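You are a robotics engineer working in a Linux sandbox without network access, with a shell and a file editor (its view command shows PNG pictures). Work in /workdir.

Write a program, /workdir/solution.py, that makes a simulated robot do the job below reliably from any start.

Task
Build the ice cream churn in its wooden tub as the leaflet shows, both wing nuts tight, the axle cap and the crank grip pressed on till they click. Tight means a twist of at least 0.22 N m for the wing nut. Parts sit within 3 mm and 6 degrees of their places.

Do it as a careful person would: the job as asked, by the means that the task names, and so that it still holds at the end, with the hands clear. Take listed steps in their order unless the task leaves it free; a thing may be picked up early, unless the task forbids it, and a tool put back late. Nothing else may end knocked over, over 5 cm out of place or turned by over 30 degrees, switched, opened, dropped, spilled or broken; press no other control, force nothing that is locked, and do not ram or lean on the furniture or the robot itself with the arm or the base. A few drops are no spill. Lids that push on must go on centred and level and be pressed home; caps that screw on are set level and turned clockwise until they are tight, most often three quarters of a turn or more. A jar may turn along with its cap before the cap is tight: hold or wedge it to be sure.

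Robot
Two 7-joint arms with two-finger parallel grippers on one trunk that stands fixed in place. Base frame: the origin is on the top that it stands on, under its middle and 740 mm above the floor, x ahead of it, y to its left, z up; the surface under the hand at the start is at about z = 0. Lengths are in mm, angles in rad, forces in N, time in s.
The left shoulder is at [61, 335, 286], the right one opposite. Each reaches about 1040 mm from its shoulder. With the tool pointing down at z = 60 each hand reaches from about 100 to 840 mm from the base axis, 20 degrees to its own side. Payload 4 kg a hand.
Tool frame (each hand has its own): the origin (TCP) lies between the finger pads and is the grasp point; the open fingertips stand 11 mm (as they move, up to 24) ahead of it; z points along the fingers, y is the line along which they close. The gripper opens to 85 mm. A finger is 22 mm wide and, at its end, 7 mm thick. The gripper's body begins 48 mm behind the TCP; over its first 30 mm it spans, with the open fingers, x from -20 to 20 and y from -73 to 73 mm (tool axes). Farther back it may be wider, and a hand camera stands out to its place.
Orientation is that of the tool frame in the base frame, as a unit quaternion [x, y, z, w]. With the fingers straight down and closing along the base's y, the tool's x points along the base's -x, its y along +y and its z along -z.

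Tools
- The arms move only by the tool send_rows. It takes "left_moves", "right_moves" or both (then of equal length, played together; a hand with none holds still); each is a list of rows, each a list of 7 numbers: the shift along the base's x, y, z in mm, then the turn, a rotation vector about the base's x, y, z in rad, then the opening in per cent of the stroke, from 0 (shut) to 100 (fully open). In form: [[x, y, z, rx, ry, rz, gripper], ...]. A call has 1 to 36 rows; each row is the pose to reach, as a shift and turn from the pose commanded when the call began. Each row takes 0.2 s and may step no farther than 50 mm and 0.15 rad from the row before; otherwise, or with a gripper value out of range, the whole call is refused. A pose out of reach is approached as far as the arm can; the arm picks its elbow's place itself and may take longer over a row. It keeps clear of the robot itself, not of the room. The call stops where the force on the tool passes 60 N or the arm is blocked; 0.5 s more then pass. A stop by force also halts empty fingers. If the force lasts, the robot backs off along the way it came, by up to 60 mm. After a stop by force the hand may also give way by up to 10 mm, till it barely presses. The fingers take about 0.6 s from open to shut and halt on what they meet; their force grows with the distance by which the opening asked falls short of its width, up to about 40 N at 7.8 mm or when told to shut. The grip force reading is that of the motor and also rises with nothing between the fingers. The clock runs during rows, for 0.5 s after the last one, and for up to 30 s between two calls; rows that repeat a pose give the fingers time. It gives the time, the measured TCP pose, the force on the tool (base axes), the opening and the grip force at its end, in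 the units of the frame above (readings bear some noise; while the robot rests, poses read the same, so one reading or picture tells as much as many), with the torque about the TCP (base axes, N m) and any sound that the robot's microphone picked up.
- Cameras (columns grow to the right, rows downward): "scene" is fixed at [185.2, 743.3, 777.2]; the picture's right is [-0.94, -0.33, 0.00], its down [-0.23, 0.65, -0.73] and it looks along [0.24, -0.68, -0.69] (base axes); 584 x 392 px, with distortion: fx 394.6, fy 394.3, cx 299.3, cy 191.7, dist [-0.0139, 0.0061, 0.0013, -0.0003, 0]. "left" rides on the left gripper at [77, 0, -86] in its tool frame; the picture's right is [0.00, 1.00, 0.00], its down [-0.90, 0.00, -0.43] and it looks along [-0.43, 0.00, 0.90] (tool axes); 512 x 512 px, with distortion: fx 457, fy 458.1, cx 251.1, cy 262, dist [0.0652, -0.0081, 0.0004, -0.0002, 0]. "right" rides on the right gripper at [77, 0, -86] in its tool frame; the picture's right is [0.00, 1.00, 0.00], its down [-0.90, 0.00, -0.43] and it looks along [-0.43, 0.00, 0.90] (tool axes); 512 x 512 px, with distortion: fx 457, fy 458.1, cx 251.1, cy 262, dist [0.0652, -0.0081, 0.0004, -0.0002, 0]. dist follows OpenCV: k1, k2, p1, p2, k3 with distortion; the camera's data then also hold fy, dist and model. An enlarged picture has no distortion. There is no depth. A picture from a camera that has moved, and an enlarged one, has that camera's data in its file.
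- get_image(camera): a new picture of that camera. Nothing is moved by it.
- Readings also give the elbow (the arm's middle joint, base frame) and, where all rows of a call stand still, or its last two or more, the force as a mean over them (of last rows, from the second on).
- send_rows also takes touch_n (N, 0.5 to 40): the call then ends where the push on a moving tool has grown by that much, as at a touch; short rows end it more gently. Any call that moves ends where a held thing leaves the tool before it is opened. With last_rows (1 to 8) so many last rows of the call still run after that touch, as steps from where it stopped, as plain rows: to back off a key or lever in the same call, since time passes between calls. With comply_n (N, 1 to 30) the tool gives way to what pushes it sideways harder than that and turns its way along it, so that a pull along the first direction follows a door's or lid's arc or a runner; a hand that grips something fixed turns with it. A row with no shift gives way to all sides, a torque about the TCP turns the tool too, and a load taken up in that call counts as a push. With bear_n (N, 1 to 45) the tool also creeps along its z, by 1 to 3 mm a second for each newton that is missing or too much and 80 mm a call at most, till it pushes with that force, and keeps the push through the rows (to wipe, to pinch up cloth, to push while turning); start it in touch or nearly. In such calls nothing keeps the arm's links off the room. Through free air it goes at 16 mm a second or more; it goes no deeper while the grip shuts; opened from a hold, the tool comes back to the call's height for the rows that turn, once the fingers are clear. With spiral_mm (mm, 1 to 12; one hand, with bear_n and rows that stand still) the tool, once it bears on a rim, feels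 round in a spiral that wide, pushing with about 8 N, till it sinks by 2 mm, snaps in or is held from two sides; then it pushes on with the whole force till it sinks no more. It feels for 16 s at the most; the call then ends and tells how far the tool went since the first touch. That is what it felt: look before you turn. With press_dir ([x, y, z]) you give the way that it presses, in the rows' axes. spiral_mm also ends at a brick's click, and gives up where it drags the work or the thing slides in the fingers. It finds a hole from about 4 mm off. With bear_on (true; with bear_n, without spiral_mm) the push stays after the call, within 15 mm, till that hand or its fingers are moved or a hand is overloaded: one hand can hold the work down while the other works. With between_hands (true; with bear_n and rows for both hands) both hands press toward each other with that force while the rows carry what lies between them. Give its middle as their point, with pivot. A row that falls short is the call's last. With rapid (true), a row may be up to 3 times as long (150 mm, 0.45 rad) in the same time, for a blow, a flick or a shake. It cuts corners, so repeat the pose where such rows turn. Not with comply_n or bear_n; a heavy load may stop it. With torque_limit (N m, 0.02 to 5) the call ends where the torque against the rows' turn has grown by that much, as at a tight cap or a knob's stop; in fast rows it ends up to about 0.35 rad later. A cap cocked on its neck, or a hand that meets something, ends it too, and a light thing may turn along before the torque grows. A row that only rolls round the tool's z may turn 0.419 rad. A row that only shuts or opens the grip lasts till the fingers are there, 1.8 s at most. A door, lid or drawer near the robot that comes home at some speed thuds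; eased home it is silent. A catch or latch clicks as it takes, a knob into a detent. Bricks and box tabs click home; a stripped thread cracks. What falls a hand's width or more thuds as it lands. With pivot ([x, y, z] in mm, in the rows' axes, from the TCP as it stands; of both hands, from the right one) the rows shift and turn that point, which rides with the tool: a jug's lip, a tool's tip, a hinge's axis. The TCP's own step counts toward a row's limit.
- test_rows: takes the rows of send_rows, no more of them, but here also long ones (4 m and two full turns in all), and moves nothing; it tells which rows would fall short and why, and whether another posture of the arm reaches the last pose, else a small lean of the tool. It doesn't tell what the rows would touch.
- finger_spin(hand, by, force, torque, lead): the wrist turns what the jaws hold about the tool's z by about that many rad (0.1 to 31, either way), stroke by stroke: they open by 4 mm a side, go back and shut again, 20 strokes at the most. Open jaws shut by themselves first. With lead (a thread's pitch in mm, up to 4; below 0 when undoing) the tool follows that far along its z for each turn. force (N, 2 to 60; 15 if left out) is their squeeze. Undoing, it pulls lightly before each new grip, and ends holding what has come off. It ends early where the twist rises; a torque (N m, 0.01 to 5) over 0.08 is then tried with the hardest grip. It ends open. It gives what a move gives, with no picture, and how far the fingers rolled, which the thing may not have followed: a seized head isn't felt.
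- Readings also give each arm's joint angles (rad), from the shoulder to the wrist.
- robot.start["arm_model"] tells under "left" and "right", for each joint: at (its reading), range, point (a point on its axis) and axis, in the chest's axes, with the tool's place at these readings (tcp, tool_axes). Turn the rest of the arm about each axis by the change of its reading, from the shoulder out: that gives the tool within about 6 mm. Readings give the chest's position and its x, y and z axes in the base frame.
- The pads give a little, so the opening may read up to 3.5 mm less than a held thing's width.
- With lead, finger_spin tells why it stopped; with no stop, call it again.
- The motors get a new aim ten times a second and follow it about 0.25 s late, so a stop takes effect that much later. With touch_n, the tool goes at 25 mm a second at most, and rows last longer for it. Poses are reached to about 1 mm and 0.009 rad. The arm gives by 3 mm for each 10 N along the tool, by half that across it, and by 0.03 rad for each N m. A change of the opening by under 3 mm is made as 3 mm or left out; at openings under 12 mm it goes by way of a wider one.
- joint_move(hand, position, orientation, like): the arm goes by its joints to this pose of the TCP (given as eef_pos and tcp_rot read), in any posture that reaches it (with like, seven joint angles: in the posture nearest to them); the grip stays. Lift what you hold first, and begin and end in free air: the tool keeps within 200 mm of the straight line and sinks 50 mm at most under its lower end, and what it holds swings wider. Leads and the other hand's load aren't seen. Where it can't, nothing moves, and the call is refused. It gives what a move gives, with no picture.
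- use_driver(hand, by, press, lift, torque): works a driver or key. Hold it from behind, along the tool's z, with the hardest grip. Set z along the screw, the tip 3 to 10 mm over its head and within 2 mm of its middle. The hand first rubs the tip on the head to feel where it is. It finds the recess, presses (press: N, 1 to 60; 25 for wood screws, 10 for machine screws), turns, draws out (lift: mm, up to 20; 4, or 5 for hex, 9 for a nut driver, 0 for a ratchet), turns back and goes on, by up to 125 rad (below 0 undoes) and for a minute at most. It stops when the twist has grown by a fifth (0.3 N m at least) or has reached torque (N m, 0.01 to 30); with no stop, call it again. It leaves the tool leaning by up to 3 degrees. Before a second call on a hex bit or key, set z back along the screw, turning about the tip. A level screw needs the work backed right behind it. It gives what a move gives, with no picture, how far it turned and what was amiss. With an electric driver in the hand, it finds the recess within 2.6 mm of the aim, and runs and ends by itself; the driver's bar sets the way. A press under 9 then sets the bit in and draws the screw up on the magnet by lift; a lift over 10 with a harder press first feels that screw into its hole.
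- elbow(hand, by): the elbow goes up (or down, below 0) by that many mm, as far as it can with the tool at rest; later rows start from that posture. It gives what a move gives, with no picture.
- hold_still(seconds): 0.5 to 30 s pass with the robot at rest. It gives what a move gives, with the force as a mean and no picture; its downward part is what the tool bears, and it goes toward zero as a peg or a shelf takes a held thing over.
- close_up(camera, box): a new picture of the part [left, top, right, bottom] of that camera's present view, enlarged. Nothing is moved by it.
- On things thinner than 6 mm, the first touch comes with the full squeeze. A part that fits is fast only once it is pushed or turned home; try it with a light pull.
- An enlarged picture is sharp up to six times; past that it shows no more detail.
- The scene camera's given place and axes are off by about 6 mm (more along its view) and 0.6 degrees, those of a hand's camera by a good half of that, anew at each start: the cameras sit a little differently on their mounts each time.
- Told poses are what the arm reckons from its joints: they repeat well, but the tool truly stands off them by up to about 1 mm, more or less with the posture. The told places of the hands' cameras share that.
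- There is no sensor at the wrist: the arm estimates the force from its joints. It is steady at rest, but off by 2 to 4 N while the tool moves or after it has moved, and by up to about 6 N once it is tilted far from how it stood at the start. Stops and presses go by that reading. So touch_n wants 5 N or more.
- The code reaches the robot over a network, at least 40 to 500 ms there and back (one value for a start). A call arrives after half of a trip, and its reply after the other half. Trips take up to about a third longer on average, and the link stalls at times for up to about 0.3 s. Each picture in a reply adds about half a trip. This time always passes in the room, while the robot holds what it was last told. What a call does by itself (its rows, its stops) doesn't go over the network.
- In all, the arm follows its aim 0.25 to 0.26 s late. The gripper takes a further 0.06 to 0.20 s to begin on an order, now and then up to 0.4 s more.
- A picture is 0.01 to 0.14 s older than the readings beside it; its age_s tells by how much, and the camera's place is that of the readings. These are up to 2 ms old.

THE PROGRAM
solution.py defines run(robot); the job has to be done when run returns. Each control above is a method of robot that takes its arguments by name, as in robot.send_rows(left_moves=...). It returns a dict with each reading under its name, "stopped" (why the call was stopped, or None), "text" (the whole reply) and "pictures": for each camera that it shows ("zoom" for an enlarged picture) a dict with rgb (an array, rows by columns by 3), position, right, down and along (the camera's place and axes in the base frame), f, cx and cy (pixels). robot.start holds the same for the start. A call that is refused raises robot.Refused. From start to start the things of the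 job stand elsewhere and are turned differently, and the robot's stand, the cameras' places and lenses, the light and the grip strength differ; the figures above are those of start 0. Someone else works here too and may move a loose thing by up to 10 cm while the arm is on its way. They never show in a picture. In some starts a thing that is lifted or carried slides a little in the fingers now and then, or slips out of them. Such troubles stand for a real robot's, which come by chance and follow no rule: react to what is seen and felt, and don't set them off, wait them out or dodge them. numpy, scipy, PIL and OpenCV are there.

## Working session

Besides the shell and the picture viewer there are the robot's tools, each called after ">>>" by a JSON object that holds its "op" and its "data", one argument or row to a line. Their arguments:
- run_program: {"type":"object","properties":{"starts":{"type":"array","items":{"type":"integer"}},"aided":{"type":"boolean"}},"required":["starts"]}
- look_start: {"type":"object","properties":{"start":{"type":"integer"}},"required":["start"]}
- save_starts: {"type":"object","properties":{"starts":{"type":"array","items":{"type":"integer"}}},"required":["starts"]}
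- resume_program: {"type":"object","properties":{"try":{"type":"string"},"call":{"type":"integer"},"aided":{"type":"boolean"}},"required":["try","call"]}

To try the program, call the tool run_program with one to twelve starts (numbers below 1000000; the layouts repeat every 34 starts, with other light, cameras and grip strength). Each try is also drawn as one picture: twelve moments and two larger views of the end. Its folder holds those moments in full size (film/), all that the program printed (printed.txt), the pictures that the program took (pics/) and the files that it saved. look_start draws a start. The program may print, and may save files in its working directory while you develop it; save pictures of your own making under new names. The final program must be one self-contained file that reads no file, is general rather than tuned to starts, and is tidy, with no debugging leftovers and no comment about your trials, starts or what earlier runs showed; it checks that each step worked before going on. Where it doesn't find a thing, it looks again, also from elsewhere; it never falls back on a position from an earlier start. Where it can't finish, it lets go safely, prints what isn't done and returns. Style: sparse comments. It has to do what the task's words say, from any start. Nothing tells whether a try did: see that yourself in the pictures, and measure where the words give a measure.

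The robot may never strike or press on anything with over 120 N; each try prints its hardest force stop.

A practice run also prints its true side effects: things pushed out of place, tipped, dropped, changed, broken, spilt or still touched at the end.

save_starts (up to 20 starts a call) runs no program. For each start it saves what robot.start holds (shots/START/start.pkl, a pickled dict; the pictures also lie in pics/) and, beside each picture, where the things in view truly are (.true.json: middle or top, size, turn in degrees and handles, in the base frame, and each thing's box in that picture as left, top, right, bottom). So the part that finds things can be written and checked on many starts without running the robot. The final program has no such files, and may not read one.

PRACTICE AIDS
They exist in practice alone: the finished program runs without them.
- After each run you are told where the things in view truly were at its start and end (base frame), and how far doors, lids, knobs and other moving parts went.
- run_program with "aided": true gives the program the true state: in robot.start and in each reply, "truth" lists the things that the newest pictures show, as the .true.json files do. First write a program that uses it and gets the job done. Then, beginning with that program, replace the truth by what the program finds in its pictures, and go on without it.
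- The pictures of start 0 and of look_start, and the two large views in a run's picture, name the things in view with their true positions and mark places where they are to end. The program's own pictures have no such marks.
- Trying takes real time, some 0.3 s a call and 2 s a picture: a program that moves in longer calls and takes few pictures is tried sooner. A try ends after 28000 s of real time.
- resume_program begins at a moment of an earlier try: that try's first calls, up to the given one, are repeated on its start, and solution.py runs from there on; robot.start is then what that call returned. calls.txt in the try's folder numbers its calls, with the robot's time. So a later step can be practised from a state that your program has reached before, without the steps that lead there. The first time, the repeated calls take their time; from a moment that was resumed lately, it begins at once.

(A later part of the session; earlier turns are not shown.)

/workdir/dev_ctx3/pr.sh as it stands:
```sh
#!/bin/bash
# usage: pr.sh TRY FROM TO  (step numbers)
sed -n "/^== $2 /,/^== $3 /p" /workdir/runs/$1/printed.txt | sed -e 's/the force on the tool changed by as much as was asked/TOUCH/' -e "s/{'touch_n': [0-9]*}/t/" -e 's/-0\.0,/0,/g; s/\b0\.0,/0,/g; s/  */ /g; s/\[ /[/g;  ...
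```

```bash
cd /workdir; sed -n 1,290p dev/p9_job.py
```

```text
# ---------------------------------------------------------------- the job

PECKS = [(0, 0), (0, 0)] + [(1, k * PI / 2) for k in (0, 2, 1, 3)] + [(1.7, k * PI / 4) for k in (1, 5, 3, 7, 0, 4, 2, 6)]
IN_HAND = (0.3, 0.3, 1.0, 0.01, 0.02, 0.03)
PITCH = 1.25
STUD_REACH = 690
PUSH_FITS = (CAP, GRIP)
ROCKING = (-0.38, 0.16, -0.08, 0.025)


class Job:
    def __init__(self, robot):
        self.rig = Rig(robot)
        self.scout, self.planner = Scout(self.rig), Planner(self.rig)
        self.tub = self.scout.tub

    def built(self, kind):
        return next((t for t in self.rig.things if t.kind is kind and t.seat is not None), None)

    # ---- taking and leaving parts

    def approach(self, part, plan):
        """Brings the open fingers round a part, which is measured twice on the way."""
        rig, hand, kind = self.rig, plan.hand, part.kind
        self.scout.calibrate(hand)
        part.T, opening = plan.start, plan.width + WIDE
        self.planner.shunned.append(part.T @ plan.grasp)
        if opening < rig.width(hand):
            rig.set_fingers(hand, opening)
        rig.opening[hand] = opening
        tool = part.T @ plan.grasp
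        looks = (tool @ shift(-x, 0, -z) for z in (110, 85, 60) for x in (45, 20, 0))
        rig.travel(hand, next((T for T in looks if rig.can_pass(hand, [T, tool @ shift(z=-45)], 4)), tool @ shift(z=-45)))
        others = rig.scenery(part)
        first = rig.view(hand, part.surroundings(14))
        score, T = locate(first, kind, part.T, part.middle, 12, others)
        if score < 0.55 * kind.clarity:
            raise Missed(f"the {part.name} is not where it was")
        part.T = relabel(kind, T, part.T)
        if not self.planner.stance(hand, [part], part.T @ plan.grasp, opening, 40, 15):
            raise Trouble(f"the {part.name} needs another grasp")
        rig.glide(hand, part.T @ plan.grasp @ shift(z=-42))
        rig.check_move(hand)
        second = rig.view(hand, part.surroundings(8))
        T = refine([first, second], part.shape, part.T, (5, 5, 1, 0, 0, 0.1), 2.0, others)
        if second.score(part.shape, T, others) < 0.35 * kind.clarity:
            raise Missed(f"the {part.name} is not where it was")
        part.T = shift(z=part.T[2, 3] - T[2, 3]) @ T
        rig.glide(hand, part.T @ plan.grasp, pace=6, touch_n=12)
        if rig.now["stopped"]:
            raise Missed(f"the fingers met something at the {part.name}")

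    def pick(self, part, plan):
        rig, hand = self.rig, plan.hand
        self.approach(part, plan)
        hold = inv(rig.tool(hand)) @ part.T
        hold[1, 3] = inv(plan.grasp)[1, 3]
        rig.set_fingers(hand, 0)
        if not max(1.5, plan.width - 6) < rig.width(hand) < plan.width + 4:
            raise Missed(f"the fingers missed the {part.name}")
        rig.held, rig.hold, rig.squeezed = part, hold, rig.width(hand)
        self.planner.shunned.pop()
        rig.lift_clear(hand)
        self.measure_hold()

    def measure_hold(self):
        """Measures how the held part sits in the fingers, where it may have slid or swung."""
        rig, part = self.rig, self.rig.held
        points = apply(rig.load, part.shape.sparse)
        view = rig.view(rig.hand, np.r_[points - 6, points + 6])
        frame = rig.tool(rig.hand) @ shift(z=finger_tip(rig.width(rig.hand)) - 4)
        T = refine([view], part.shape, rig.load, IN_HAND, 2.5, frame=frame)
        score = view.score(part.shape, T)
        if score < 0.7 * part.kind.clarity:
            slides = itertools.product((0, -4, 4), (0, 4, 8, 12), (0, -0.12, 0.12, -0.25, 0.25, -0.45, 0.45, -0.7, 0.7))
            poses = [frame @ nudge((x, 0, z, 0, tilt, 0)) @ inv(frame) @ rig.load for x, z, tilt in slides]
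            poses.sort(key=lambda T: -view.score(part.shape, T, slack=1.5))
            poses = [refine([view], part.shape, T, np.multiply(IN_HAND, 3), 4.0, frame=frame) for T in poses[:5]]
            score, T = max([(score, T)] + [(view.score(part.shape, T) - 0.06, T) for T in poses], key=lambda f: f[0])
        if score < 0.3 * part.kind.clarity:
            raise Unclear(f"it is not clear how the {part.name} sits in the fingers")
        rig.hold = inv(rig.tool(rig.hand)) @ T

    def lower(self, T, pace):
        """Lowers the held part to T unless it meets something, and tells how far above T it is."""
        rig = self.rig
        rig.glide(rig.hand, T @ inv(rig.hold), pace=pace, touch_n=7)
        return rig.load[2, 3] - T[2, 3]

    def release(self):
        rig = self.rig
        rig.held.T, rig.held = rig.load, None
        self.back_off()

    def back_off(self):
        rig, hand = self.rig, self.rig.hand
        rig.set_fingers(hand, max(rig.opening[hand], min(rig.width(hand) + LOOSE, STROKE)))
        rig.glide(hand, rig.tool(hand) @ shift(z=-24), pace=10)

    def put_down(self, goals):
        """Leaves the held part on the table in one of these poses, the first if it can."""
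        rig, hand, part = self.rig, self.rig.hand, self.rig.held
        stances = [(self.planner.stance(hand, [part], T @ inv(rig.hold), rig.width(hand) + LOOSE, 24, 30), T) for T in goals]
        costs = [(stance[0] + (T is not goals[0]), T) for stance, T in stances if stance]
        if not costs:
            raise Trouble(f"there is no place for the {part.name}")
        goal = min(costs, key=lambda option: option[0])[1]
        rig.travel(hand, shift(z=30) @ goal @ inv(rig.hold))
        with contextlib.suppress(Unclear):
            self.measure_hold()
        if self.lower(shift(z=6) @ goal, 5) < 15:
            self.lower(shift(z=-2) @ goal, 1.5)
        self.release()
        part.T = goal
        rig.lift_clear(hand)

    def set_aside(self):
        """Leaves the held part anywhere: upright if that can be done, else as it hangs."""
        rig, part = self.rig, self.rig.held
        rig.lift_clear(rig.hand)
        spots = self.planner.spots(part)
        hanging = part.shape.grounded(pose(rot=rig.load[:3, :3]))
        for rest in (np.eye(4), hanging):
            goals = [T for spot in spots for T in self.planner.placings(part, spot, rest, 2 * PI)]
            if any(self.planner.stance(rig.hand, [part], T @ inv(rig.hold), rig.width(rig.hand) + LOOSE, 24, 30) for T in goals):
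                break
        self.put_down(goals)

    # ---- putting parts in

    def seat_by(self, step, mouth):
        """Where a part belongs, going by one of its mouths."""
        hosts = mouth.host, next((m.host for m in step.mouths if m.keyed), TUB)
        seat, keyed = (host.T @ inv(host.seat) @ step.seat for host in map(self.built, hosts))
        return seat @ turn(Z * yaw_of(inv(seat) @ keyed))

    def entry(self, step, mouth, spin, rise=0.0):
        """The pose of a part as it comes to a mouth, or some way before that."""
        return self.seat_by(step, mouth) @ shift(z=mouth.entry - step.seat[2, 3] + rise) @ spin

    def feature(self, step, mouth):
        """The host of a mouth, the mouth's middle, and the piece of the host that shows where it is."""
        host = self.built(mouth.host)
        middle = apply(inv(host.seat), (*step.seat[:2, 3], mouth.height))
        return host, apply(host.T, middle), host.shape.near(middle, mouth.size or 130)

    def lookout(self, step, spin):
        """A tool pose near the seat from which the mouth shows past the held part, and its height over the mouth."""
        rig, hand, first = self.rig, self.rig.hand, step.mouths[0]
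        host, _, piece = self.feature(step, next((m for m in step.mouths if m.size), first))
        points = apply(host.T, piece.edges[::len(piece.edges) // 40 + 1, :3])
        best = -np.inf, None, None
        for rise, x, y in itertools.product((22, 12, 35, 55, 85, 120, 150), (55, 30, 0, -40), (0, 45, -45)):
            over = self.entry(step, first, spin, rise) @ inv(rig.hold)
            look = over @ shift(-x, y)
            merit = -0.002 * (2 * abs(rise - 22) + abs(x - 55) + abs(y))
            if merit + 1 > best[0]:
                merit += rig.camera_at(hand, look).sees(points, [(rig.held.shape, look @ rig.hold), *rig.scenery(host)]).mean()
                if merit > best[0] and rig.can_pass(hand, [look, over], 6):
                    best = merit, look, rise
        if best[1] is None:
            raise Trouble("there is no room over the seat")
        return best[1:]

    def track_churn(self):
        """Brings the churn's pose up to date from where the hand is."""
        rig, anchor = self.rig, self.built(BRIDGE) or self.tub
        view, others = rig.view(rig.hand), rig.in_sight(anchor)
        T = refine([view], anchor.shape, anchor.T, (3, 3, 0, 0, 0, 0.001 if anchor is self.tub else 0.01), 5.0, others)
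        if view.score(anchor.shape, T, others) < 0.35 * anchor.kind.clarity:
            raise Trouble("the tub is not where it was")
        self.scout.move_churn(T @ inv(anchor.T))

    def aim(self, step, spin):
        """Brings the held part over its seat, and measures on the way where the mouths are."""
        rig, hand = self.rig, self.rig.hand
        look, rise = self.lookout(step, spin)
        rig.travel(hand, look)
        self.measure_hold()
        self.track_churn()
        for mouth in step.mouths:
            if mouth.size:
                host, middle, piece = self.feature(step, mouth)
                view = rig.view(hand, middle + (mouth.size + 5) * np.r_[np.eye(3), -np.eye(3)])
                yaws = np.linspace(-0.8, 0.7, 16) if mouth.keyed or mouth.host is PADDLE else [0]
                score, T = pinpoint(view, piece, host.T, middle, yaws, rig.in_sight(host))
                if score > 0.25:
                    host.T = T
        rig.glide(hand, self.entry(step, step.mouths[0], spin, rise) @ inv(rig.hold))
        rig.check_move(hand)
        self.measure_hold()

    def enter(self, step, mouth, spin):
        """Lowers the held part into a mouth; where it meets the rim, it tries again a little aside."""
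        rig, hand = self.rig, self.rig.hand
        entry = self.entry(step, mouth, spin)
        if rig.load[2, 3] > entry[2, 3] + 7 and not any(self.lower(entry @ shift(z=4), 5) < 2.5 for _ in range(3)):
            raise Trouble("something is in the way")
        if mouth.play:
            asides = [pose(mouth.play * r * way(yaw_of(rig.tool(hand)) + a)) for r, a in PECKS]
        else:
            asides = [about(entry[:3, 3], Z * a) for a in (0, 0.04, -0.04, 0.08, -0.08, 0.12, -0.12, 0.16)]
        for k, aside in enumerate(asides):
            if k:
                rig.glide(hand, aside @ entry @ shift(z=3) @ inv(rig.hold), pace=2)
            if self.lower(aside @ entry @ shift(z=-4.5), 1.5) < 2:
                return
        raise Trouble(f"the {rig.held.name} does not go in")

    def settle(self, step):
        """Lowers the held part the rest of the way, easing it to and fro if it sticks."""
        rig = self.rig
        _, _, axis, at = self.seat_by(step, step.mouths[-1])[:3].T
        seat = pose(axis * (at[2] - rig.load[2, 3])) @ rig.load
        short = 5.0 if step.kind in PUSH_FITS else 2.5
        for k, (r, a) in enumerate(PECKS[:6]):
            if k:
                rig.glide(rig.hand, shift(z=2) @ rig.tool(rig.hand))
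            if self.lower(shift(z=-1.5) @ pose(0.7 * r * way(a)) @ seat, 3) < 1.5 + short:
                return
        if rig.load[2, 3] > at[2] + short + 3:
            raise Trouble(f"the {rig.held.name} does not go home")

    def line_up(self, step, spin):
        """Turns the held part, and what is geared to it, into line with its seat."""
        rig = self.rig
        off = yaw_of(inv(rig.load) @ self.tub.T @ step.seat @ spin)
        if abs(off) > 0.03:
            rig.glide(rig.hand, shift(z=0.8) @ about(rig.load[:3, 3], Z * off) @ rig.tool(rig.hand))

    def insert(self, step, spin):
        rig = self.rig
        for tries_left in (2, 1, 0):
            try:
                self.aim(step, spin)
                rig.heard = ""
                for mouth in step.mouths:
                    self.enter(step, mouth, spin)
                if step.kind is NUT:
                    return self.start_thread()
                self.settle(step)
                if step.kind in (SMALL_GEAR, LARGE_GEAR, CRANK):
                    self.line_up(step, spin)
                return
            except Trouble as trouble:
                if not (tries_left and rig.held):
                    raise
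                report(trouble)
                rig.lift_clear(rig.hand)
                self.scout.measure_tub()

    def measure(self, part, yaws=(0,)):
        """The score of a part close before the hand, whose pose is brought up to date."""
        view, others = self.rig.view(self.rig.hand, part.surroundings(6)), self.rig.scenery(part)
        T = max((part.T @ turn(Z * yaw) for yaw in yaws), key=lambda T: view.score(part.shape, T, others, slack=1.0))
        part.T = refine([view], part.shape, T, (1.5, 1.5, 1, 0.02, 0.02, 0.1), 3.0, others)
        return view.score(part.shape, part.T, others)

    def inspect(self, part, step):
        """Checks that a part that was let go sits in its seat, and counts it as built in."""
        seat, sag = self.seat_by(step, step.mouths[-1]), SAG if part.kind is CRANK else np.eye(4)
        part.T, part.seat = part.T @ sag, None
        if self.measure(part) < 0.3 * part.kind.clarity:
            raise Lost(f"the {part.name} is not in its seat")
        miss, pushed = inv(seat) @ part.T @ inv(sag), part.kind in PUSH_FITS
        if norm(miss[:2, 3]) > 4 or miss[2, 3] > (9 if pushed else 4) or lean_of(miss) > 0.1:
            raise Trouble(f"the {part.name} does not sit right")
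        part.seat = step.seat
        part.T = relabel(part.kind, seat @ flat(*miss[:2, 3] * pushed, yaw_of(miss)), self.tub.T @ step.seat) @ sag

    # ---- wing nuts

    def stroke_start(self, at, hold):
        """The heading of a nut from which the wrist best makes a clockwise half turn."""
        def strain(yaw):
            ends = [self.rig.arms[self.rig.hand].solve(pose(at) @ turn(Z * (yaw - a)) @ inv(hold)) for a in (0, PI / 2, PI)]
            return np.inf if any(q is None for q in ends) else max(abs(q[6]) for q in ends)

        return min(np.arange(0, 2 * PI, 0.1), key=strain)

    def start_thread(self):
        """Sets the held nut on its stud, gives it half a turn and tries it with a light pull."""
        rig, hand = self.rig, self.rig.hand
        self.lower(shift(z=-3) @ rig.load, 1)
        rig.roll(hand, -PI, 0.16, -PITCH / 2, torque_limit=0.6)
        before, height = rig.push(hand), rig.load[2, 3]
        rig.glide(hand, shift(z=4) @ rig.tool(hand), pace=0.8, touch_n=7)
        if not rig.now["stopped"] and before - rig.push(hand) < 5:
            raise Trouble("the wing nut did not take the thread")
```

```bash
cd /workdir; sed -n 291,560p dev/p9_job.py
```

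```text
        rig.glide(hand, shift(z=height - rig.load[2, 3]) @ rig.tool(hand))

    def feels_tight(self, slack):
        """Turns on in small steps, and tells whether the twist comes to about twice what is asked."""
        rig, twists = self.rig, []
        while len(twists) < 10:
            twists.append(rig.twist(rig.hand) - slack)
            recent = np.mean(twists[-3:])
            if twists[-1] > 0.75 or (len(twists) >= 3 and recent > 0.48):
                return True
            if len(twists) >= 4 and recent < 0.15:
                break
            rig.roll(rig.hand, -0.1, 0.06)
        return False

    def tighten(self, nut):
        """Runs a nut down by half turns. The fingers hold its hub, and their edges drive its wings."""
        rig, hand, down = self.rig, self.rig.hand, nut.seat[2, 3]
        grasp = grasp_of(NUT.holds[0], np.eye(4), 0, 0)
        start, idle = self.stroke_start(nut.T[:3, 3], inv(grasp)), []
        rig.set_fingers(hand, 48)
        if norm(rig.tool(hand)[:3, 3] - apply(nut.T, grasp[:3, 3])) > 10:
            rig.travel(hand, flat(*nut.T[:2, 3], start, nut.T[2, 3] + 24) @ grasp)
        for _ in range(22):
            rig.roll(hand, wrap(start - yaw_of(rig.tool(hand) @ inv(grasp)) - 2.1) + 2.1, 0.4)
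            idle.append(rig.twist(hand))
            if self.measure(nut) < 0.4 * NUT.clarity:
                nut.seat = None
                raise Lost("the wing nut is not on its stud")
            early = wrap(yaw_of(nut.T) - start + 1.1, PI) - 1.1
            nut.T = flat(*nut.T[:2, 3], start + early, max(nut.T[2, 3], down))
            rig.glide(hand, nut.T @ grasp, pace=5, touch_n=12)
            rig.set_fingers(hand, 0)
            hold = inv(rig.tool(hand)) @ nut.T
            rig.roll(hand, -PI - early, 0.16, -PITCH / 2, torque_limit=0.5)
            resists = rig.now["stopped"] or rig.twist(hand) - np.median(idle) > 0.3
            tight = resists and nut.T[2, 3] < down + 2.5 and self.feels_tight(np.median(idle))
            nut.T = rig.tool(hand) @ hold
            rig.set_fingers(hand, 48)
            if tight:
                return self.back_off()
        raise Trouble("the wing nut does not come tight")

    # ---- push fits

    def hover(self, part, places, yaws=np.arange(24) * PI / 12, along=()):
        """Takes open fingers to just over a built-in part that is to go through these places, and gives the grasp."""
        hand, grasp = self.planner.steady(part, places, yaws, along)
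        self.scout.calibrate(hand)
        self.rig.set_fingers(hand, part.kind.holds[0].width + WIDE)
        self.rig.travel(hand, pose(places[0]) @ grasp @ shift(z=-30))
        self.track_churn()
        return grasp

    def press(self, part):
        """Presses a part on with the shut fingertips, harder and harder till it clicks."""
        rig, hand, axis = self.rig, self.rig.hand, part.T[:3, 2]
        if rig.clicked:
            return
        tool = pose(apply(part.T, Z * part.shape.box[1, 2]), rig.tool(hand)[:3, :3]) @ shift(z=-finger_tip(0))
        rig.glide(hand, pose(14 * axis) @ tool)
        rig.set_fingers(hand, 0)
        idle, depth = rig.push(hand), 0.0
        rig.glide(hand, pose(-3 * axis) @ tool, pace=2, touch_n=7)
        while not rig.clicked and rig.push(hand) - idle < 49 and depth < 30 and rig.tool(hand)[2, 3] > tool[2, 3] - 7:
            rig.rows(hand, np.outer((-1, -2), (*axis, 0, 0, 0)))
            depth += 2
        rig.rows(hand, np.outer(np.linspace(0, depth + 12, 6)[1:], (*axis, 0, 0, 0)))
        if not rig.clicked:
            raise Trouble(f"the {part.name} did not click")

    def crank_stroke(self, angles):
        """Pushes the grip through these angles round the axle. It is stiff on its pin, so the fingers stay loose."""
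        rig, crank, grip = self.rig, self.built(CRANK), self.built(GRIP)

        def places():
            return np.array([apply(about(crank.T[:3, 3], Z * a) @ crank.T, (62, 0, 7)) for a in angles])

        middle = yaw_of(crank.T) + (min(angles) + max(angles)) / 2
        grasp = self.hover(grip, places()[::3], (middle, middle + PI), [crank])
        self.measure_crank()
        rig.glide(rig.hand, pose(places()[0]) @ grasp, pace=5, touch_n=12)
        rig.check_move(rig.hand)
        rig.set_fingers(rig.hand, GRIP.holds[0].width + 3)
        rig.rows(rig.hand, np.c_[places() - places()[0], 0 * places()], touch_n=12)
        reached = apply(rig.tool(rig.hand) @ inv(grasp), (0, 0, 0))
        crank.T = flat(*crank.T[:2, 3], heading(reached - crank.T[:3, 3]), crank.T[2, 3])
        self.back_off()
        self.measure_crank()

    def measure_crank(self):
        crank = self.built(CRANK)
        if self.measure(crank, np.linspace(-0.45, 0.45, 31)) < 0.4 * CRANK.clarity:
            raise Trouble("the crank is not where it should be")
        self.built(GRIP).T = crank.T @ shift(62, 0, 7)

    def crank_forward(self):
        """Turns the crank clockwise till it points outward, and rocks it there to even out the play in the gears."""
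        crank, bridge = self.built(CRANK), self.built(BRIDGE)
        crank.T = crank.T @ inv(SAG)
        for _ in range(10):
            angle = wrap(yaw_of(crank.T) - yaw_of(bridge.T) - 2) + 2
            if abs(angle) < 0.04:
                return
            stops = [0, -0.9] if angle > 0.9 else [0, *np.subtract(ROCKING, angle)]
            try:
                self.crank_stroke(np.concatenate([np.linspace(a, b, int(abs(b - a) / 0.07) + 3) for a, b in zip(stops, stops[1:])]))
            except Trouble as trouble:
                report(trouble)
                self.recover()
                self.scout.measure_tub()
        raise Trouble("the crank does not turn")

    # ---- the whole

    def stud_offset(self):
        """The way from the farther stud to the base of the arm that would screw its nut on."""
        bases = [self.rig.arms[hand].root[:3, 3] for hand in self.planner.screwing_hands()]
        studs = apply(self.tub.T, [step.seat[:3, 3] for step in STEPS if step.kind is NUT])
        return max((min(((base - stud) * (1, 1, 0) for base in bases), key=norm) for stud in studs), key=norm)

    def draw_tub(self, offset):
        """Slides the tub by its rim, no farther than it takes to bring both studs within reach."""
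        rig, tub = self.rig, self.tub
        length = min(norm(offset) - STUD_REACH + 12, 40)
        ways = itertools.product((0, 0.3, -0.3, 0.6, -0.6), (0, 0.25, -0.25, 0.5, -0.5), (rig.hand, other(rig.hand)), (0, PI))
        for aside, along, hand, flip in ways:
            pull = pose(length * way(heading(offset) + aside))
            angle = heading(offset) + aside + along - yaw_of(tub.T)
            grasp = grasp_of(Pinch(89 * way(angle) + 104 * Z, angle, 8, 8), tub.T, flip, 0)
            room = rig.clearance(hand, raised(apply(pull @ tub.T, tub.shape.skin[::7]), 0), [tub], -200)
            stances = [self.planner.stance(hand, [], tub.T @ grasp, 24, 45, 30),
                       self.planner.stance(hand, [tub], pull @ tub.T @ grasp, 24, 24, 30)]
            if room > 3 and all(stances):
                break
        else:
            raise Trouble("the tub is too far away")
        self.scout.calibrate(hand)
        rig.travel(hand, tub.T @ grasp @ shift(z=-110))
        rig.set_fingers(hand, 24)
        rig.glide(hand, tub.T @ grasp, pace=6, touch_n=12)
        if not rig.now["stopped"]:
            rig.set_fingers(hand, 0)
            rig.glide(hand, pull @ rig.tool(hand), pace=3, touch_n=30)
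            tub.T = pull @ tub.T
        self.recover()
        self.scout.measure_tub()

    def advance(self, part, step):
        """Makes the next move with a part that is not yet in its seat."""
        rig, seat = self.rig, self.seat_by(step, step.mouths[0])
        plan = self.planner.to_seat(part, part.T, step, seat)
        if plan is None:
            plan = self.planner.to_stop(part, step, seat)
            self.pick(part, plan)
            return self.put_down(plan.goals)
        spin = inv(seat) @ plan.goals[0]
        self.pick(part, plan)
        if part.kind is NUT:
            spin = turn(Z * (self.stroke_start(seat[:3, 3], rig.hold) - yaw_of(seat)))
        self.insert(step, spin)
        if part.kind is NUT:
            part.T, part.seat, rig.held = rig.load, step.seat, None
        else:
            self.release()
            self.inspect(part, step)

    def recover(self):
        """Gets the hand empty and into free air."""
        if self.rig.held:
            self.set_aside()
        else:
            self.back_off()
            self.rig.lift_clear(self.rig.hand)

    def choose(self, step):
        """The part for a step: the one that sits in its seat, or else the handiest of its kind."""
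        parts = [part for part in self.scout.parts if part.kind is step.kind]
        seated = [part for part in parts if part.seat is step.seat]
        loose = [part for part in parts if part.seat is None]
        seat = self.seat_by(step, step.mouths[0])
        return seated[0] if seated else min(loose, key=lambda part: self.planner.to_seat(part, part.T, step, seat) is None)

    def build(self, step):
        """Does one step of the leaflet, and tries again where it fails."""
        part, trouble, last_seen = self.choose(step), None, None
        for _ in range(12):
            try:
                if trouble:
                    self.recover()
                    trouble = None
                if part.T is None:
                    self.scout.find([part], last_seen)
                if part.seat is None:
                    self.advance(part, step)
                elif part.kind in PUSH_FITS:
                    self.hover(part, [part.T[:3, 3]])
                    self.inspect(part, step)
                    self.rig.heard = ""
                if part.seat is not None:
                    if part.kind is NUT:
                        self.tighten(part)
                    elif part.kind in PUSH_FITS:
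                        self.press(part)
                    return self.rig.lift_clear(self.rig.hand)
            except Trouble as error:
                report(trouble := error)
                if isinstance(error, Lost):
                    last_seen, part.T = part.middle, None
                if isinstance(error, Missed):
                    part.mirages.append(last_seen)
        raise Trouble(f"the {part.name} could not be built in")

    def complete(self, steps):
        """Works through a list of steps and turns the crank; a cap that pops off its catch then is pressed again."""
        while steps:
            self.build(steps[0])
            steps.pop(0)
        self.rig.heard = ""
        self.crank_forward()
        if "pop" in self.rig.heard:
            self.build(STEPS[-1])

    def prepare(self):
        self.scout.survey()
        self.planner.ground = Delaunay([thing.middle[:2] for thing in self.scout.parts])
        for _ in range(2):
            if norm(self.stud_offset()) > STUD_REACH:
                self.draw_tub(self.stud_offset())

    def let_go(self):
        """Lowers what is still held onto whatever is under it."""
        if self.rig.held:
            self.lower(shift(z=-300) @ self.rig.load, 9)
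            self.release()

    def stand_back(self):
        for action in (self.recover, self.let_go, lambda: self.rig.fold(self.rig.hand)):
            try:
                action()
            except Trouble as trouble:
                report(trouble)


def report(trouble):
    print(f"Trouble: {trouble}.")


def run(robot):
    job, left = Job(robot), list(STEPS)
    try:
        job.prepare()
        job.complete(left)
    except Trouble as trouble:
        report(trouble)
    finally:
        job.stand_back()
    print("Not done: " + ", ".join(step.kind.name for step in left) if left else "The churn is built.")
```

```bash
cd /workdir; cat dev/d_log.py; cat dev/d_aid.py; cat dev/pr.sh; cat dev/m.py; ls; ls tries 2>/dev/null | tail -20
```

```text
# ---- dev logging
import inspect, traceback
LOG=dict(n=0,job=None,truth={})
_out=open('log.txt','w')
def log(*a): _out.write(' '.join(map(str,a))+'\n'); _out.flush()
def overlay(v,items,others=(),im=None):
    im=v.rgb.copy() if im is None else im
    for sh,T,col in items:
        rows=v.edges_of(sh,T,others); uv,n=v.trace(rows,T)
        for p in uv: cv2.circle(im,tuple(np.round(p*16).astype(int)),12,col,-1,cv2.LINE_AA,4)
    return im
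def caller():
    f=sys._getframe(2)
    while f.f_code.co_name in('call','rows','glide','lower','set_fingers','_call','roll','check_move','<genexpr>'): f=f.f_back
    return f.f_code.co_name
import sys
def name_of(shape): return [k.name for k in TRUTH_NAMES.values() if k.shape.solids is shape.solids][0].replace(' ','')
def truth_of(shape,T):
    c=[(norm(np.array(t['centre'])-apply(T,k.shape.box.mean(0))),np.array(t['centre'])-apply(T,k.shape.box.mean(0)),t) for t in LOG.get('last',[]) for k in [TRUTH_NAMES.get(t['name'])] if k and k.shape.solids is shape.solids]
    if not c: return ''
    _,d,t=min(c,key=lambda x:x[0]); return f'true-est={d.round(1)} yaw={t["yaw"]} tilt={t["tilt"]}'
def pack(v): return dict(png=cv2.imencode('.jpg',v.rgb,[1,95])[1],f=v.f,centre=v.centre,T=v.T,fingers=[b[1] for b in v.blockers])
def record(who,views,shape,T,F,others,frame):
    fr=pose(T[:3,3]) if frame is None else frame
    d=inv(fr)@F@inv(T)@fr; LOG['n']+=1
    v=views[-1]; name=name_of(shape)
    log(f'   [{LOG["n"]}] {who} {name} d={show(d).round(1)} sc={v.score(shape,T,others):.2f}>{v.score(shape,F,others):.2f}/{len(v.edges_of(shape,F,others))} at {show(F).round(1)}',truth_of(shape,F))
    cv2.imwrite(f'dbg{LOG["n"]:03d}_{who}_{name}.jpg',overlay(v,[(shape,F,(0,255,0))],others)[...,::-1])
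    pickle.dump(dict(who=who,views=[pack(v) for v in views],T=T,F=F,name=name,frame=frame,truth=LOG.get('last'),others=[(name_of(s),P) for s,P in others]),open(f'dbg{LOG["n"]:03d}.pkl','wb'))
_refine=refine
def refine(views,shape,T,sigma,reach=3.0,others=(),frame=None):
    F=_refine(views,shape,T,sigma,reach,others,frame)
    f=sys._getframe(1); who=f.f_code.co_name
    if who not in ('search','locate','pinpoint','<listcomp>','<genexpr>'): record(who,views,shape,T,F,others,frame)
    return F
_locate=locate
def locate(view,kind,rest,centre,radius,others=(),strict=False):
    s,F=_locate(view,kind,rest,centre,radius,others,strict); who=sys._getframe(1).f_code.co_name
    if who in('confirm','approach'): record('locate_'+who,[view],kind.shape,rest,F,others,None); log(f'       rel={s/kind.clarity:.2f}')
    elif s>0.3*kind.clarity: log(f'     cand {kind.name} {s:.2f} {F[:3,3].round()}',truth_of(kind.shape,F))
    return s,F
_pinpoint=pinpoint
def pinpoint(view,shape,T,point,yaws,others):
    s,F=_pinpoint(view,shape,T,point,yaws,others); record('pinpoint',[view],shape,T,F,others,pose(point)); return s,F
_note=Rig.note
def note(self,r):
    _note(self,r)
    if getattr(self,'things',None) is None or 'last' not in LOG: LOG['last']=r.get('truth',[])
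Rig.note=note
_call=Rig.call
def call(self,name,**a):
    held=self.held
    try: return _call(self,name,**a)
    finally:
        r=self.now
        h=a.get('hand') or ('left' if 'left_moves' in a else 'right')
        if name!='joint_move' or r['stopped'] or held or r.get('heard'):
            opts={k:v for k,v in a.items() if not k.endswith('moves') and k!='hand'} if name!='joint_move' else 'J'
            last=np.round(a[h+'_moves'][-1],1)[[0,1,2,5]].tolist() if h+'_moves' in a else ''
            part=f' part={self.load[:3,3].round(1)}' if held else f' tcp={self.tool(h)[:3,3].round(1)}'
            who=caller()
            tq=f' M={r[h+"_ft_torque"][2]} q={np.round(r[h+"_joint angles"],1)[[2,6]]}' if who in('tighten','feels_tight','start_thread') else ''
            log(f'{r["time"]:.0f} #{self.robot.n} {who} {h[0]} {last} {opts or ""}{part} F={r[h+"_wrist_force"]} w={r[h+"_grip_width"]}{tq} {(r["stopped"] or "").split(";")[0].split("): ")[-1]} {r.get("heard") or ""}')
Rig.call=call
_calibrate=calibrate
def calibrate(*a):
    m,T=_calibrate(*a); log('   calibrate',len(a[0]),show(m),show(T),truth_of(TUB.shape,T)); return m,T
_report=report
def report(t):
    LOG['t']=LOG.get('t',0)+1
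    if LOG['t']>16: log('!! too many'); raise SystemExit
    _report(f'[{LOG["job"].rig.now["time"]:.0f}s] {t}'); log('!! TROUBLE',type(t).__name__,t,[f.name for f in traceback.extract_tb(t.__traceback__)][-4:])
_scan=Scout.scan
def scan(self,parts,fallen):
    t=time.process_time(); log('  scan',self.rig.hand,self.rig.tool(self.rig.hand)[:3,3].round(),fallen,len(parts)); _scan(self,parts,fallen)
    log('  scanned',round(time.process_time()-t,1),'s; missing',[p.name for p in parts if p.T is None])
Scout.scan=scan
_pick=Job.pick
def pick(self,part,plan):
    log(f'  plan {part.name} {plan.hand} cost={plan.cost:.1f} w={plan.width} tilt={np.degrees(angle_between((plan.start@plan.grasp)[:3,2],-Z)):.0f}/{np.degrees(angle_between((plan.goals[0]@plan.grasp)[:3,2],-Z)):.0f} from {show(plan.start).round()} to {show(plan.goals[0]).round()} cpu={time.process_time():.0f}')
    _pick(self,part,plan)
Job.pick=pick
class Proxy:
    def __init__(s,robot,start=None,n=0): s.r=robot; s.start=start or robot.start; s.n=n; s.Refused=robot.Refused
    def __getattr__(s,name):
        f=getattr(s.r,name)
        def g(**a):
            s.n+=1; r=f(**a)
            if name in('get_image','close_up') and r.get('truth') is not None: LOG['last']=r['truth']
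            return r
        return g
def plain(v):
    return {k:plain(x) for k,x in v.items()} if isinstance(v,dict) else v
def save(job,tag):
    rig=job.rig; st=plain({k:v for k,v in rig.robot.start.items() if k!='text'})
    for p in st['pictures'].values(): p['rgb']=np.zeros(p['rgb'].shape[:2]+(0,),np.uint8)
    pickle.dump(dict(kinds=1,n=rig.robot.n,start=st,rig={k:getattr(rig,k) for k in('mount','opening','folded','wall','aimed','hand')},things=[{k:v for k,v in vars(t).items() if k not in('kind','shape')} for t in rig.things],calibrated=job.scout.calibrated,ground=job.planner.ground.points),open(f'state_{tag}.pkl','wb'))
def restore(job,S):
    ds=S['things']
    if 'kinds' not in S: ds=ds[:-2]+ds[:-3:-1]
    for t,d in zip(job.rig.things,ds):
        vars(t).update(d)
        for s in STEPS:
            if s.kind is t.kind and t.seat is not None and np.allclose(t.seat,s.seat): t.seat=s.seat
def begin(robot):
    if 'STATE' in globals():
        import base64; S=pickle.loads(base64.b64decode(STATE))
        job=Job(Proxy(robot,S['start'],S['n'])); job.rig.note(robot.start); vars(job.rig).update(S['rig']); job.scout.calibrated=S['calibrated']; job.planner.ground=Delaunay(S['ground'])
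        restore(job,S)
        LOG['job']=job; return job,FIRST
    LOG['job']=Job(Proxy(robot)); return LOG['job'],None
_build=Job.build
def build(self,step):
    k=[s is step for s in STEPS].index(True); k=k if k>LOG.get('k',-1) else LOG['k']+1; LOG['k']=k
    save(self,k); log('==',k,step.kind.name); _build(self,step)
Job.build=build
_cf=Job.crank_forward
def crank_forward(self): save(self,14); log('== 14 crank'); _cf(self)
Job.crank_forward=crank_forward
def run(robot):
    job,first=begin(robot); left=list(STEPS[(first or 0):globals().get('LAST',14)])
    try:
        if first is None: job.prepare()
        job.complete(left)
        print('done'); log('== 20 done')
    except Trouble as t: report(t); print('gave up at',left and left[0].kind.name)
    except Exception: print(traceback.format_exc()[-900:]); log(traceback.format_exc())
    job.stand_back(); log('cpu',time.process_time())

import pickle, time
np.set_printoptions(precision=2,suppress=True,linewidth=200)
TRUTH_NAMES={'freezer block':BLOCK,'cream can':CAN,'churn paddle':PADDLE,'clear churn cover':COVER,'churn bridge':BRIDGE,'brass bush':BUSH,'small gear':SMALL_GEAR,'large gear':LARGE_GEAR,'crank arm':CRANK,'wing nut':NUT,'axle cap':CAP,'wooden crank grip':GRIP,'churn tub':TUB,'leaflet':LEAFLET}
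def truth_pose(t):
    k=TRUTH_NAMES[t['name']]; R=turn(Z*np.radians(t['yaw']))
    if k is GRIP and t['tilt']>45: R=R@turn(-Y*np.radians(t['tilt']))
    mid=k.shape.box.mean(0)
    if k is LEAFLET: mid=np.array([0,0,133])
    T=pose(t['centre'])@R@pose(-mid)
    if abs(t['foot_top_z'][0])<1 and t['tilt']<5: T[2,3]=0
    return k,T
def show(T): return np.r_[T[:3,3],np.degrees(rotvec(T))]
#!/bin/bash
# usage: pr.sh TRY FROM TO [width]  (step numbers; FROM=-1 for the survey)
f=/workdir/runs/$1/log.txt
if [ $2 = -1 ]; then sed -n "1,/^== $3 /p" $f; else sed -n "/^== $2 /,/^== $3 /p" $f; fi | sed -e 's/the force on the tool changed by as much as was asked/TOUCH/' -e "s/{'touch_n': [0-9]*}/t/" -e "s/{'torque_limit': [0-9.]*}/tq/" -e 's/-0\.0,/0,/g; s/\b0\.0,/0,/g; s/-0\. /0 /g; s/\. / /g; s/  */ /g; s/\[ /[/g; s/, /,/g; s/ \]/]/g' | cut -c1-${4:-200}
import sys,glob,cv2; sys.path.insert(0,'dev')
from u import mont
t=sys.argv[1]; n=int(sys.argv[2]); size=int(sys.argv[3]); ims=[]
for a in sys.argv[4:]:
    f=(glob.glob(f'runs/{t}/dbg{int(a[1:]):03d}_*.jpg') if a[0]=='d' else glob.glob(f'runs/{t}/pics/{int(a):03d}_*.png'))[0]
    im=cv2.resize(cv2.imread(f),(size,size),interpolation=cv2.INTER_AREA); cv2.putText(im,a,(3,14),0,0.5,(255,255,0),1); ims.append(im[...,::-1])
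mont(ims,n,'/tmp/m.png')
__pycache__
dev
dev_ctx3
old
pics
runs
shots
solution.py
start0
```

```bash
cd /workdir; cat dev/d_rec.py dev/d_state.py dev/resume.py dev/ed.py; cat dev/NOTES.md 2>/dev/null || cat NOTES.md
```

```text
import os; os.chdir('/workdir'); exec(open('dev/d_data.py').read())
KINDS={k.name.replace(' ',''):k for k in TRUTH_NAMES.values()}
def unpack(p): return View(dict(rgb=cv2.imdecode(p['png'],1),f=p['f'],cx=p['centre'][0],cy=p['centre'][1]),p['T'],[(FINGER,T) for T in p['fingers']])
def records(pats,who=None,name=None):
    for pat in pats:
      for f in sorted(glob.glob(f'runs/{pat}*/dbg*.jpg')):
        b=os.path.basename(f)[7:-4]; w,n=b.rsplit('_',1)
        if (who and w not in who) or (name and n not in name): continue
        r=pickle.load(open(f[:f.rindex('dbg')+6]+'.pkl','rb')); r['f']=f[5:f.rindex('dbg')+6]; k=r['kind']=KINDS[r['name']]
        c=[np.array(t['centre'])-apply(r['F'],k.shape.box.mean(0)) for t in r['truth'] or [] if TRUTH_NAMES.get(t['name']) is k]
        r['err']=min(c,key=norm) if c else np.full(3,999.); r['others']=[(KINDS[n].shape,T) for n,T in r['others']]
        yield r
import os,types; os.chdir('/workdir'); exec(open('dev/d_data.py').read())
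from fake import Fake
def load_state(t,tag):
    S=pickle.load(open(f'runs/{t}/state_{tag}.pkl','rb')); n=int(t.split('start')[1])%34
    robot=Fake(n,types.SimpleNamespace(**globals())); robot.start=S['start']; robot.now=dict(S['start']); robot.arms={h:Arm(h,S['start']) for h in HANDS}
    job=Job(robot); vars(job.rig).update(S['rig']); job.planner.ground=Delaunay(S['ground'])
    ds=S['things'] if 'kinds' in S else S['things'][:-2]+S['things'][:-3:-1]
    for th,d in zip(job.rig.things,ds): vars(th).update(d)
    return job
import sys,pickle,base64,subprocess
t,tag=sys.argv[1:3]; raw=open(f'runs/{t}/state_{tag}.pkl','rb').read()
open('/tmp/state.py','w').write(f'\nSTATE={base64.b64encode(raw)!r}\nFIRST={int(tag)}\n')
subprocess.run(['dev/build.sh','dev/d_aid.py','dev/d_log.py','/tmp/state.py',*sys.argv[3:]]); print('resume',t,'call',pickle.loads(raw)['n'])
def sub(f,a,b,n=1):
    f='/workdir/dev/'+f+'.py'; s=open(f).read(); assert s.count(a)>=1,(f,a); open(f,'w').write(s.replace(a,b) if n==0 else s.replace(a,b,n))
# Notes (dev)
Leaflet order: 1 tub; 2 two freezer blocks into pockets (tall pocket at tub +y, low one at -y); 3 can into ring; 4 paddle (blades along bridge);
5 cover; 6 bridge (axle pin on tub +x side, i.e. right when tall pocket is at back); 7 two wing nuts; 8 bush (small end down); 9 small gear (square);
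10 large gear (square hub up); 11 crank (points outward, tub +x); 12 wooden grip (round end up) on crank pin + axle cap.
shots/0..33 saved. dev/layout.py truth(s). No gcc/matplotlib/torch. 2 CPUs.
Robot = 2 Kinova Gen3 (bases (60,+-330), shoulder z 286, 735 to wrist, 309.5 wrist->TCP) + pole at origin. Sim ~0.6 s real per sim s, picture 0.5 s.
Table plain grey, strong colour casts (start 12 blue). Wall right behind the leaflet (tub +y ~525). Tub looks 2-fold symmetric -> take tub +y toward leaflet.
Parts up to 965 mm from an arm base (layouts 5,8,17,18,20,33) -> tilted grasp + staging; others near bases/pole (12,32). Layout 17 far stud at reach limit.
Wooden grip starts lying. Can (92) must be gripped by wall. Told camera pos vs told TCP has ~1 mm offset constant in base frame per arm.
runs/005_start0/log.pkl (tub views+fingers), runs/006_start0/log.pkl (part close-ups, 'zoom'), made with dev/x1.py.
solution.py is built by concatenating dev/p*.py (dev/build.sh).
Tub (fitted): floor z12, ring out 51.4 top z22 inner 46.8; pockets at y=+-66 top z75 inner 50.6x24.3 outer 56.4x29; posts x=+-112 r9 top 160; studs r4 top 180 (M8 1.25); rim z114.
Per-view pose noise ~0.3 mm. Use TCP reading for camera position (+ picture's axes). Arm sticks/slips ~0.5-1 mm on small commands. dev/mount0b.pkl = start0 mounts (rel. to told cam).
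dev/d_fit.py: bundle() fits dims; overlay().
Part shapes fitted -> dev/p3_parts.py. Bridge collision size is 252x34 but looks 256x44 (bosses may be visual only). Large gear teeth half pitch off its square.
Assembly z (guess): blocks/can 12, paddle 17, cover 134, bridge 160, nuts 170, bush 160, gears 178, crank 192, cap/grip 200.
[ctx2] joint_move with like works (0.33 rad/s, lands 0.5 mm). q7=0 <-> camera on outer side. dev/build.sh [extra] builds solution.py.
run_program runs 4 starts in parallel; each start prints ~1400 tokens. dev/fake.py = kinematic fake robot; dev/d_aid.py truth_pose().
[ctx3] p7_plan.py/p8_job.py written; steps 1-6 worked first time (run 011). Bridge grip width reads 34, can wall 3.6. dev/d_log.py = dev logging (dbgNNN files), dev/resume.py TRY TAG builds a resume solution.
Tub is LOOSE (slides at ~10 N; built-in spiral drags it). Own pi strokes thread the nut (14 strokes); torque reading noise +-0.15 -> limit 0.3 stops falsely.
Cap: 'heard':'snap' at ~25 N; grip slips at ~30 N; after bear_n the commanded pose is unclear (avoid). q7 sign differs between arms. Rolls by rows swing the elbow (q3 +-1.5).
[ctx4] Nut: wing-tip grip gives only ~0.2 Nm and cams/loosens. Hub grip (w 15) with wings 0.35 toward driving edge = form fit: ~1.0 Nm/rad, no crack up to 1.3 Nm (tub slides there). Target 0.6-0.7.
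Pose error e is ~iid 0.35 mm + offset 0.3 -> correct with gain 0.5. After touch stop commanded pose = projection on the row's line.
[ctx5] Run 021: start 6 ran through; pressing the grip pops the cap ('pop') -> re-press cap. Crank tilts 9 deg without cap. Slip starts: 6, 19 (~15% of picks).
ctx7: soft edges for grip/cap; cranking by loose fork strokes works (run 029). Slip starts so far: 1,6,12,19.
```

```bash
cd /workdir; for s in 2 3 4 7 9 10 11 13; do echo "--- $s"; cat runs/030_start$s/printed.txt | cut -c1-160 | head -24; grep -n "^==" runs/030_start$s/log.txt | tail -1; done; ls runs/030_start2 | grep -v dbg; cat runs/030_start2/calls.txt | tail -3
```

```text
--- 2
Trouble: [556s] the wing nut left the fingers.
Trouble: [883s] the bush does not go in.
Trouble: [940s] the bush does not go in.
Trouble: [997s] the bush does not go in.
Trouble: [1081s] the bush does not go in.
Trouble: [1145s] the bush does not go in.
Trouble: [1209s] the bush does not go in.
Trouble: [1307s] the bush does not go in.
Trouble: [1311s] the bush left the fingers.
Trouble: [1418s] not found: bush.
Trouble: [1525s] not found: bush.
Trouble: [1633s] not found: bush.
Trouble: [1743s] not found: bush.
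Trouble: [1851s] not found: bush.
Trouble: [1959s] not found: bush.
Trouble: [2064s] not found: bush.
578:== 8 bush
--- 3
Trouble: [147s] the freezer block left the fingers.
Trouble: [223s] the cream can left the fingers.
Trouble: [1076s] the crank grip is not where it was.
Trouble: [1291s] send_rows was refused: the rows must be a list of 1 to 36 entries.
Trouble: [1308s] send_rows was refused: the rows must be a list of 1 to 36 entries.
Trouble: [1325s] send_rows was refused: the rows must be a list of 1 to 36 entries.
Trouble: [1342s] send_rows was refused: the rows must be a list of 1 to 36 entries.
Trouble: [1359s] send_rows was refused: the rows must be a list of 1 to 36 entries.
Trouble: [1376s] send_rows was refused: the rows must be a list of 1 to 36 entries.
Trouble: [1393s] send_rows was refused: the rows must be a list of 1 to 36 entries.
Trouble: [1420s] the tub is not to be seen.
gave up at []
800:== 14 crank
--- 4
Trouble: [1300s] send_rows was refused: the rows must be a list of 1 to 36 entries.
Trouble: [1319s] send_rows was refused: the rows must be a list of 1 to 36 entries.
Trouble: [1338s] send_rows was refused: the rows must be a list of 1 to 36 entries.
Trouble: [1359s] send_rows was refused: the rows must be a list of 1 to 36 entries.
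Trouble: [1378s] send_rows was refused: the rows must be a list of 1 to 36 entries.
Trouble: [1398s] send_rows was refused: the rows must be a list of 1 to 36 entries.
Trouble: [1417s] send_rows was refused: the rows must be a list of 1 to 36 entries.
Trouble: [1426s] the crank does not turn.
gave up at []
759:== 14 crank
--- 7
Trouble: [140s] not found: cover.
gave up at freezer block
--- 9
Trouble: [312s] the bridge left the fingers.
Trouble: [355s] the bridge left the fingers.
Trouble: [484s] not found: bridge.
Trouble: [612s] not found: bridge.
Trouble: [743s] not found: bridge.
Trouble: [873s] not found: bridge.
Trouble: [1008s] not found: bridge.
Trouble: [1137s] not found: bridge.
Trouble: [1266s] not found: bridge.
Trouble: [1396s] not found: bridge.
Trouble: [1528s] not found: bridge.
Trouble: [1657s] not found: bridge.
Trouble: [1657s] the bridge could not be built in.
gave up at bridge
266:== 5 bridge
--- 10
Trouble: [971s] the bush does not go in.
Trouble: [1048s] the bush does not go in.
Trouble: [1125s] the bush does not go in.
Trouble: [1562s] send_rows was refused: the rows must be a list of 1 to 36 entries.
Trouble: [1585s] send_rows was refused: the rows must be a list of 1 to 36 entries.
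Trouble: [1612s] send_rows was refused: the rows must be a list of 1 to 36 entries.
Trouble: [1638s] send_rows was refused: the rows must be a list of 1 to 36 entries.
Trouble: [1670s] the tub is not to be seen.
gave up at []
880:== 14 crank
--- 11
Trouble: [237s] something is in the way.
Trouble: [270s] something is in the way.
Trouble: [303s] something is in the way.
Trouble: [656s] the wing nut left the fingers.
Trouble: [825s] not found: wing nut.
Trouble: [1004s] not found: wing nut.
Trouble: [1179s] not found: wing nut.
Trouble: [1348s] not found: wing nut.
Trouble: [1516s] not found: wing nut.
Trouble: [1687s] not found: wing nut.
Trouble: [1858s] not found: wing nut.
Trouble: [2026s] not found: wing nut.
Trouble: [2195s] not found: wing nut.
Trouble: [2368s] not found: wing nut.
Trouble: [2538s] not found: wing nut.
Trouble: [2538s] the wing nut could not be built in.
gave up at wing nut
478:== 7 wing nut
--- 13
Trouble: [278s] the paddle needs another grasp.
Trouble: [942s] the bush does not go in.
Trouble: [1005s] the bush does not go in.
Trouble: [1071s] the bush does not go in.
Trouble: [1392s] the axle cap left the fingers.
Trouble: [1410s] the axle cap can't be taken from where it is.
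Trouble: [1426s] the axle cap can't be taken from where it is.
Trouble: [1439s] the axle cap can't be taken from where it is.
Trouble: [1452s] the axle cap can't be taken from where it is.
Trouble: [1464s] the axle cap can't be taken from where it is.
Trouble: [1476s] the axle cap can't be taken from where it is.
Trouble: [1487s] the axle cap can't be taken from where it is.
Trouble: [1499s] the axle cap can't be taken from where it is.
Trouble: [1512s] the axle cap can't be taken from where it is.
Trouble: [1524s] the axle cap can't be taken from where it is.
Trouble: [1536s] the axle cap can't be taken from where it is.
826:== 13 axle cap
calls.txt
film
film.png
log.txt
pics
printed.txt
solution.py
state_0.pkl
state_1.pkl
state_2.pkl
state_3.pkl
state_4.pkl
state_5.pkl
state_6.pkl
state_7.pkl
state_8.pkl
1253 2169.1 s get_image
1254 2172.2 s joint_move
1255 2172.3 s get_image
```

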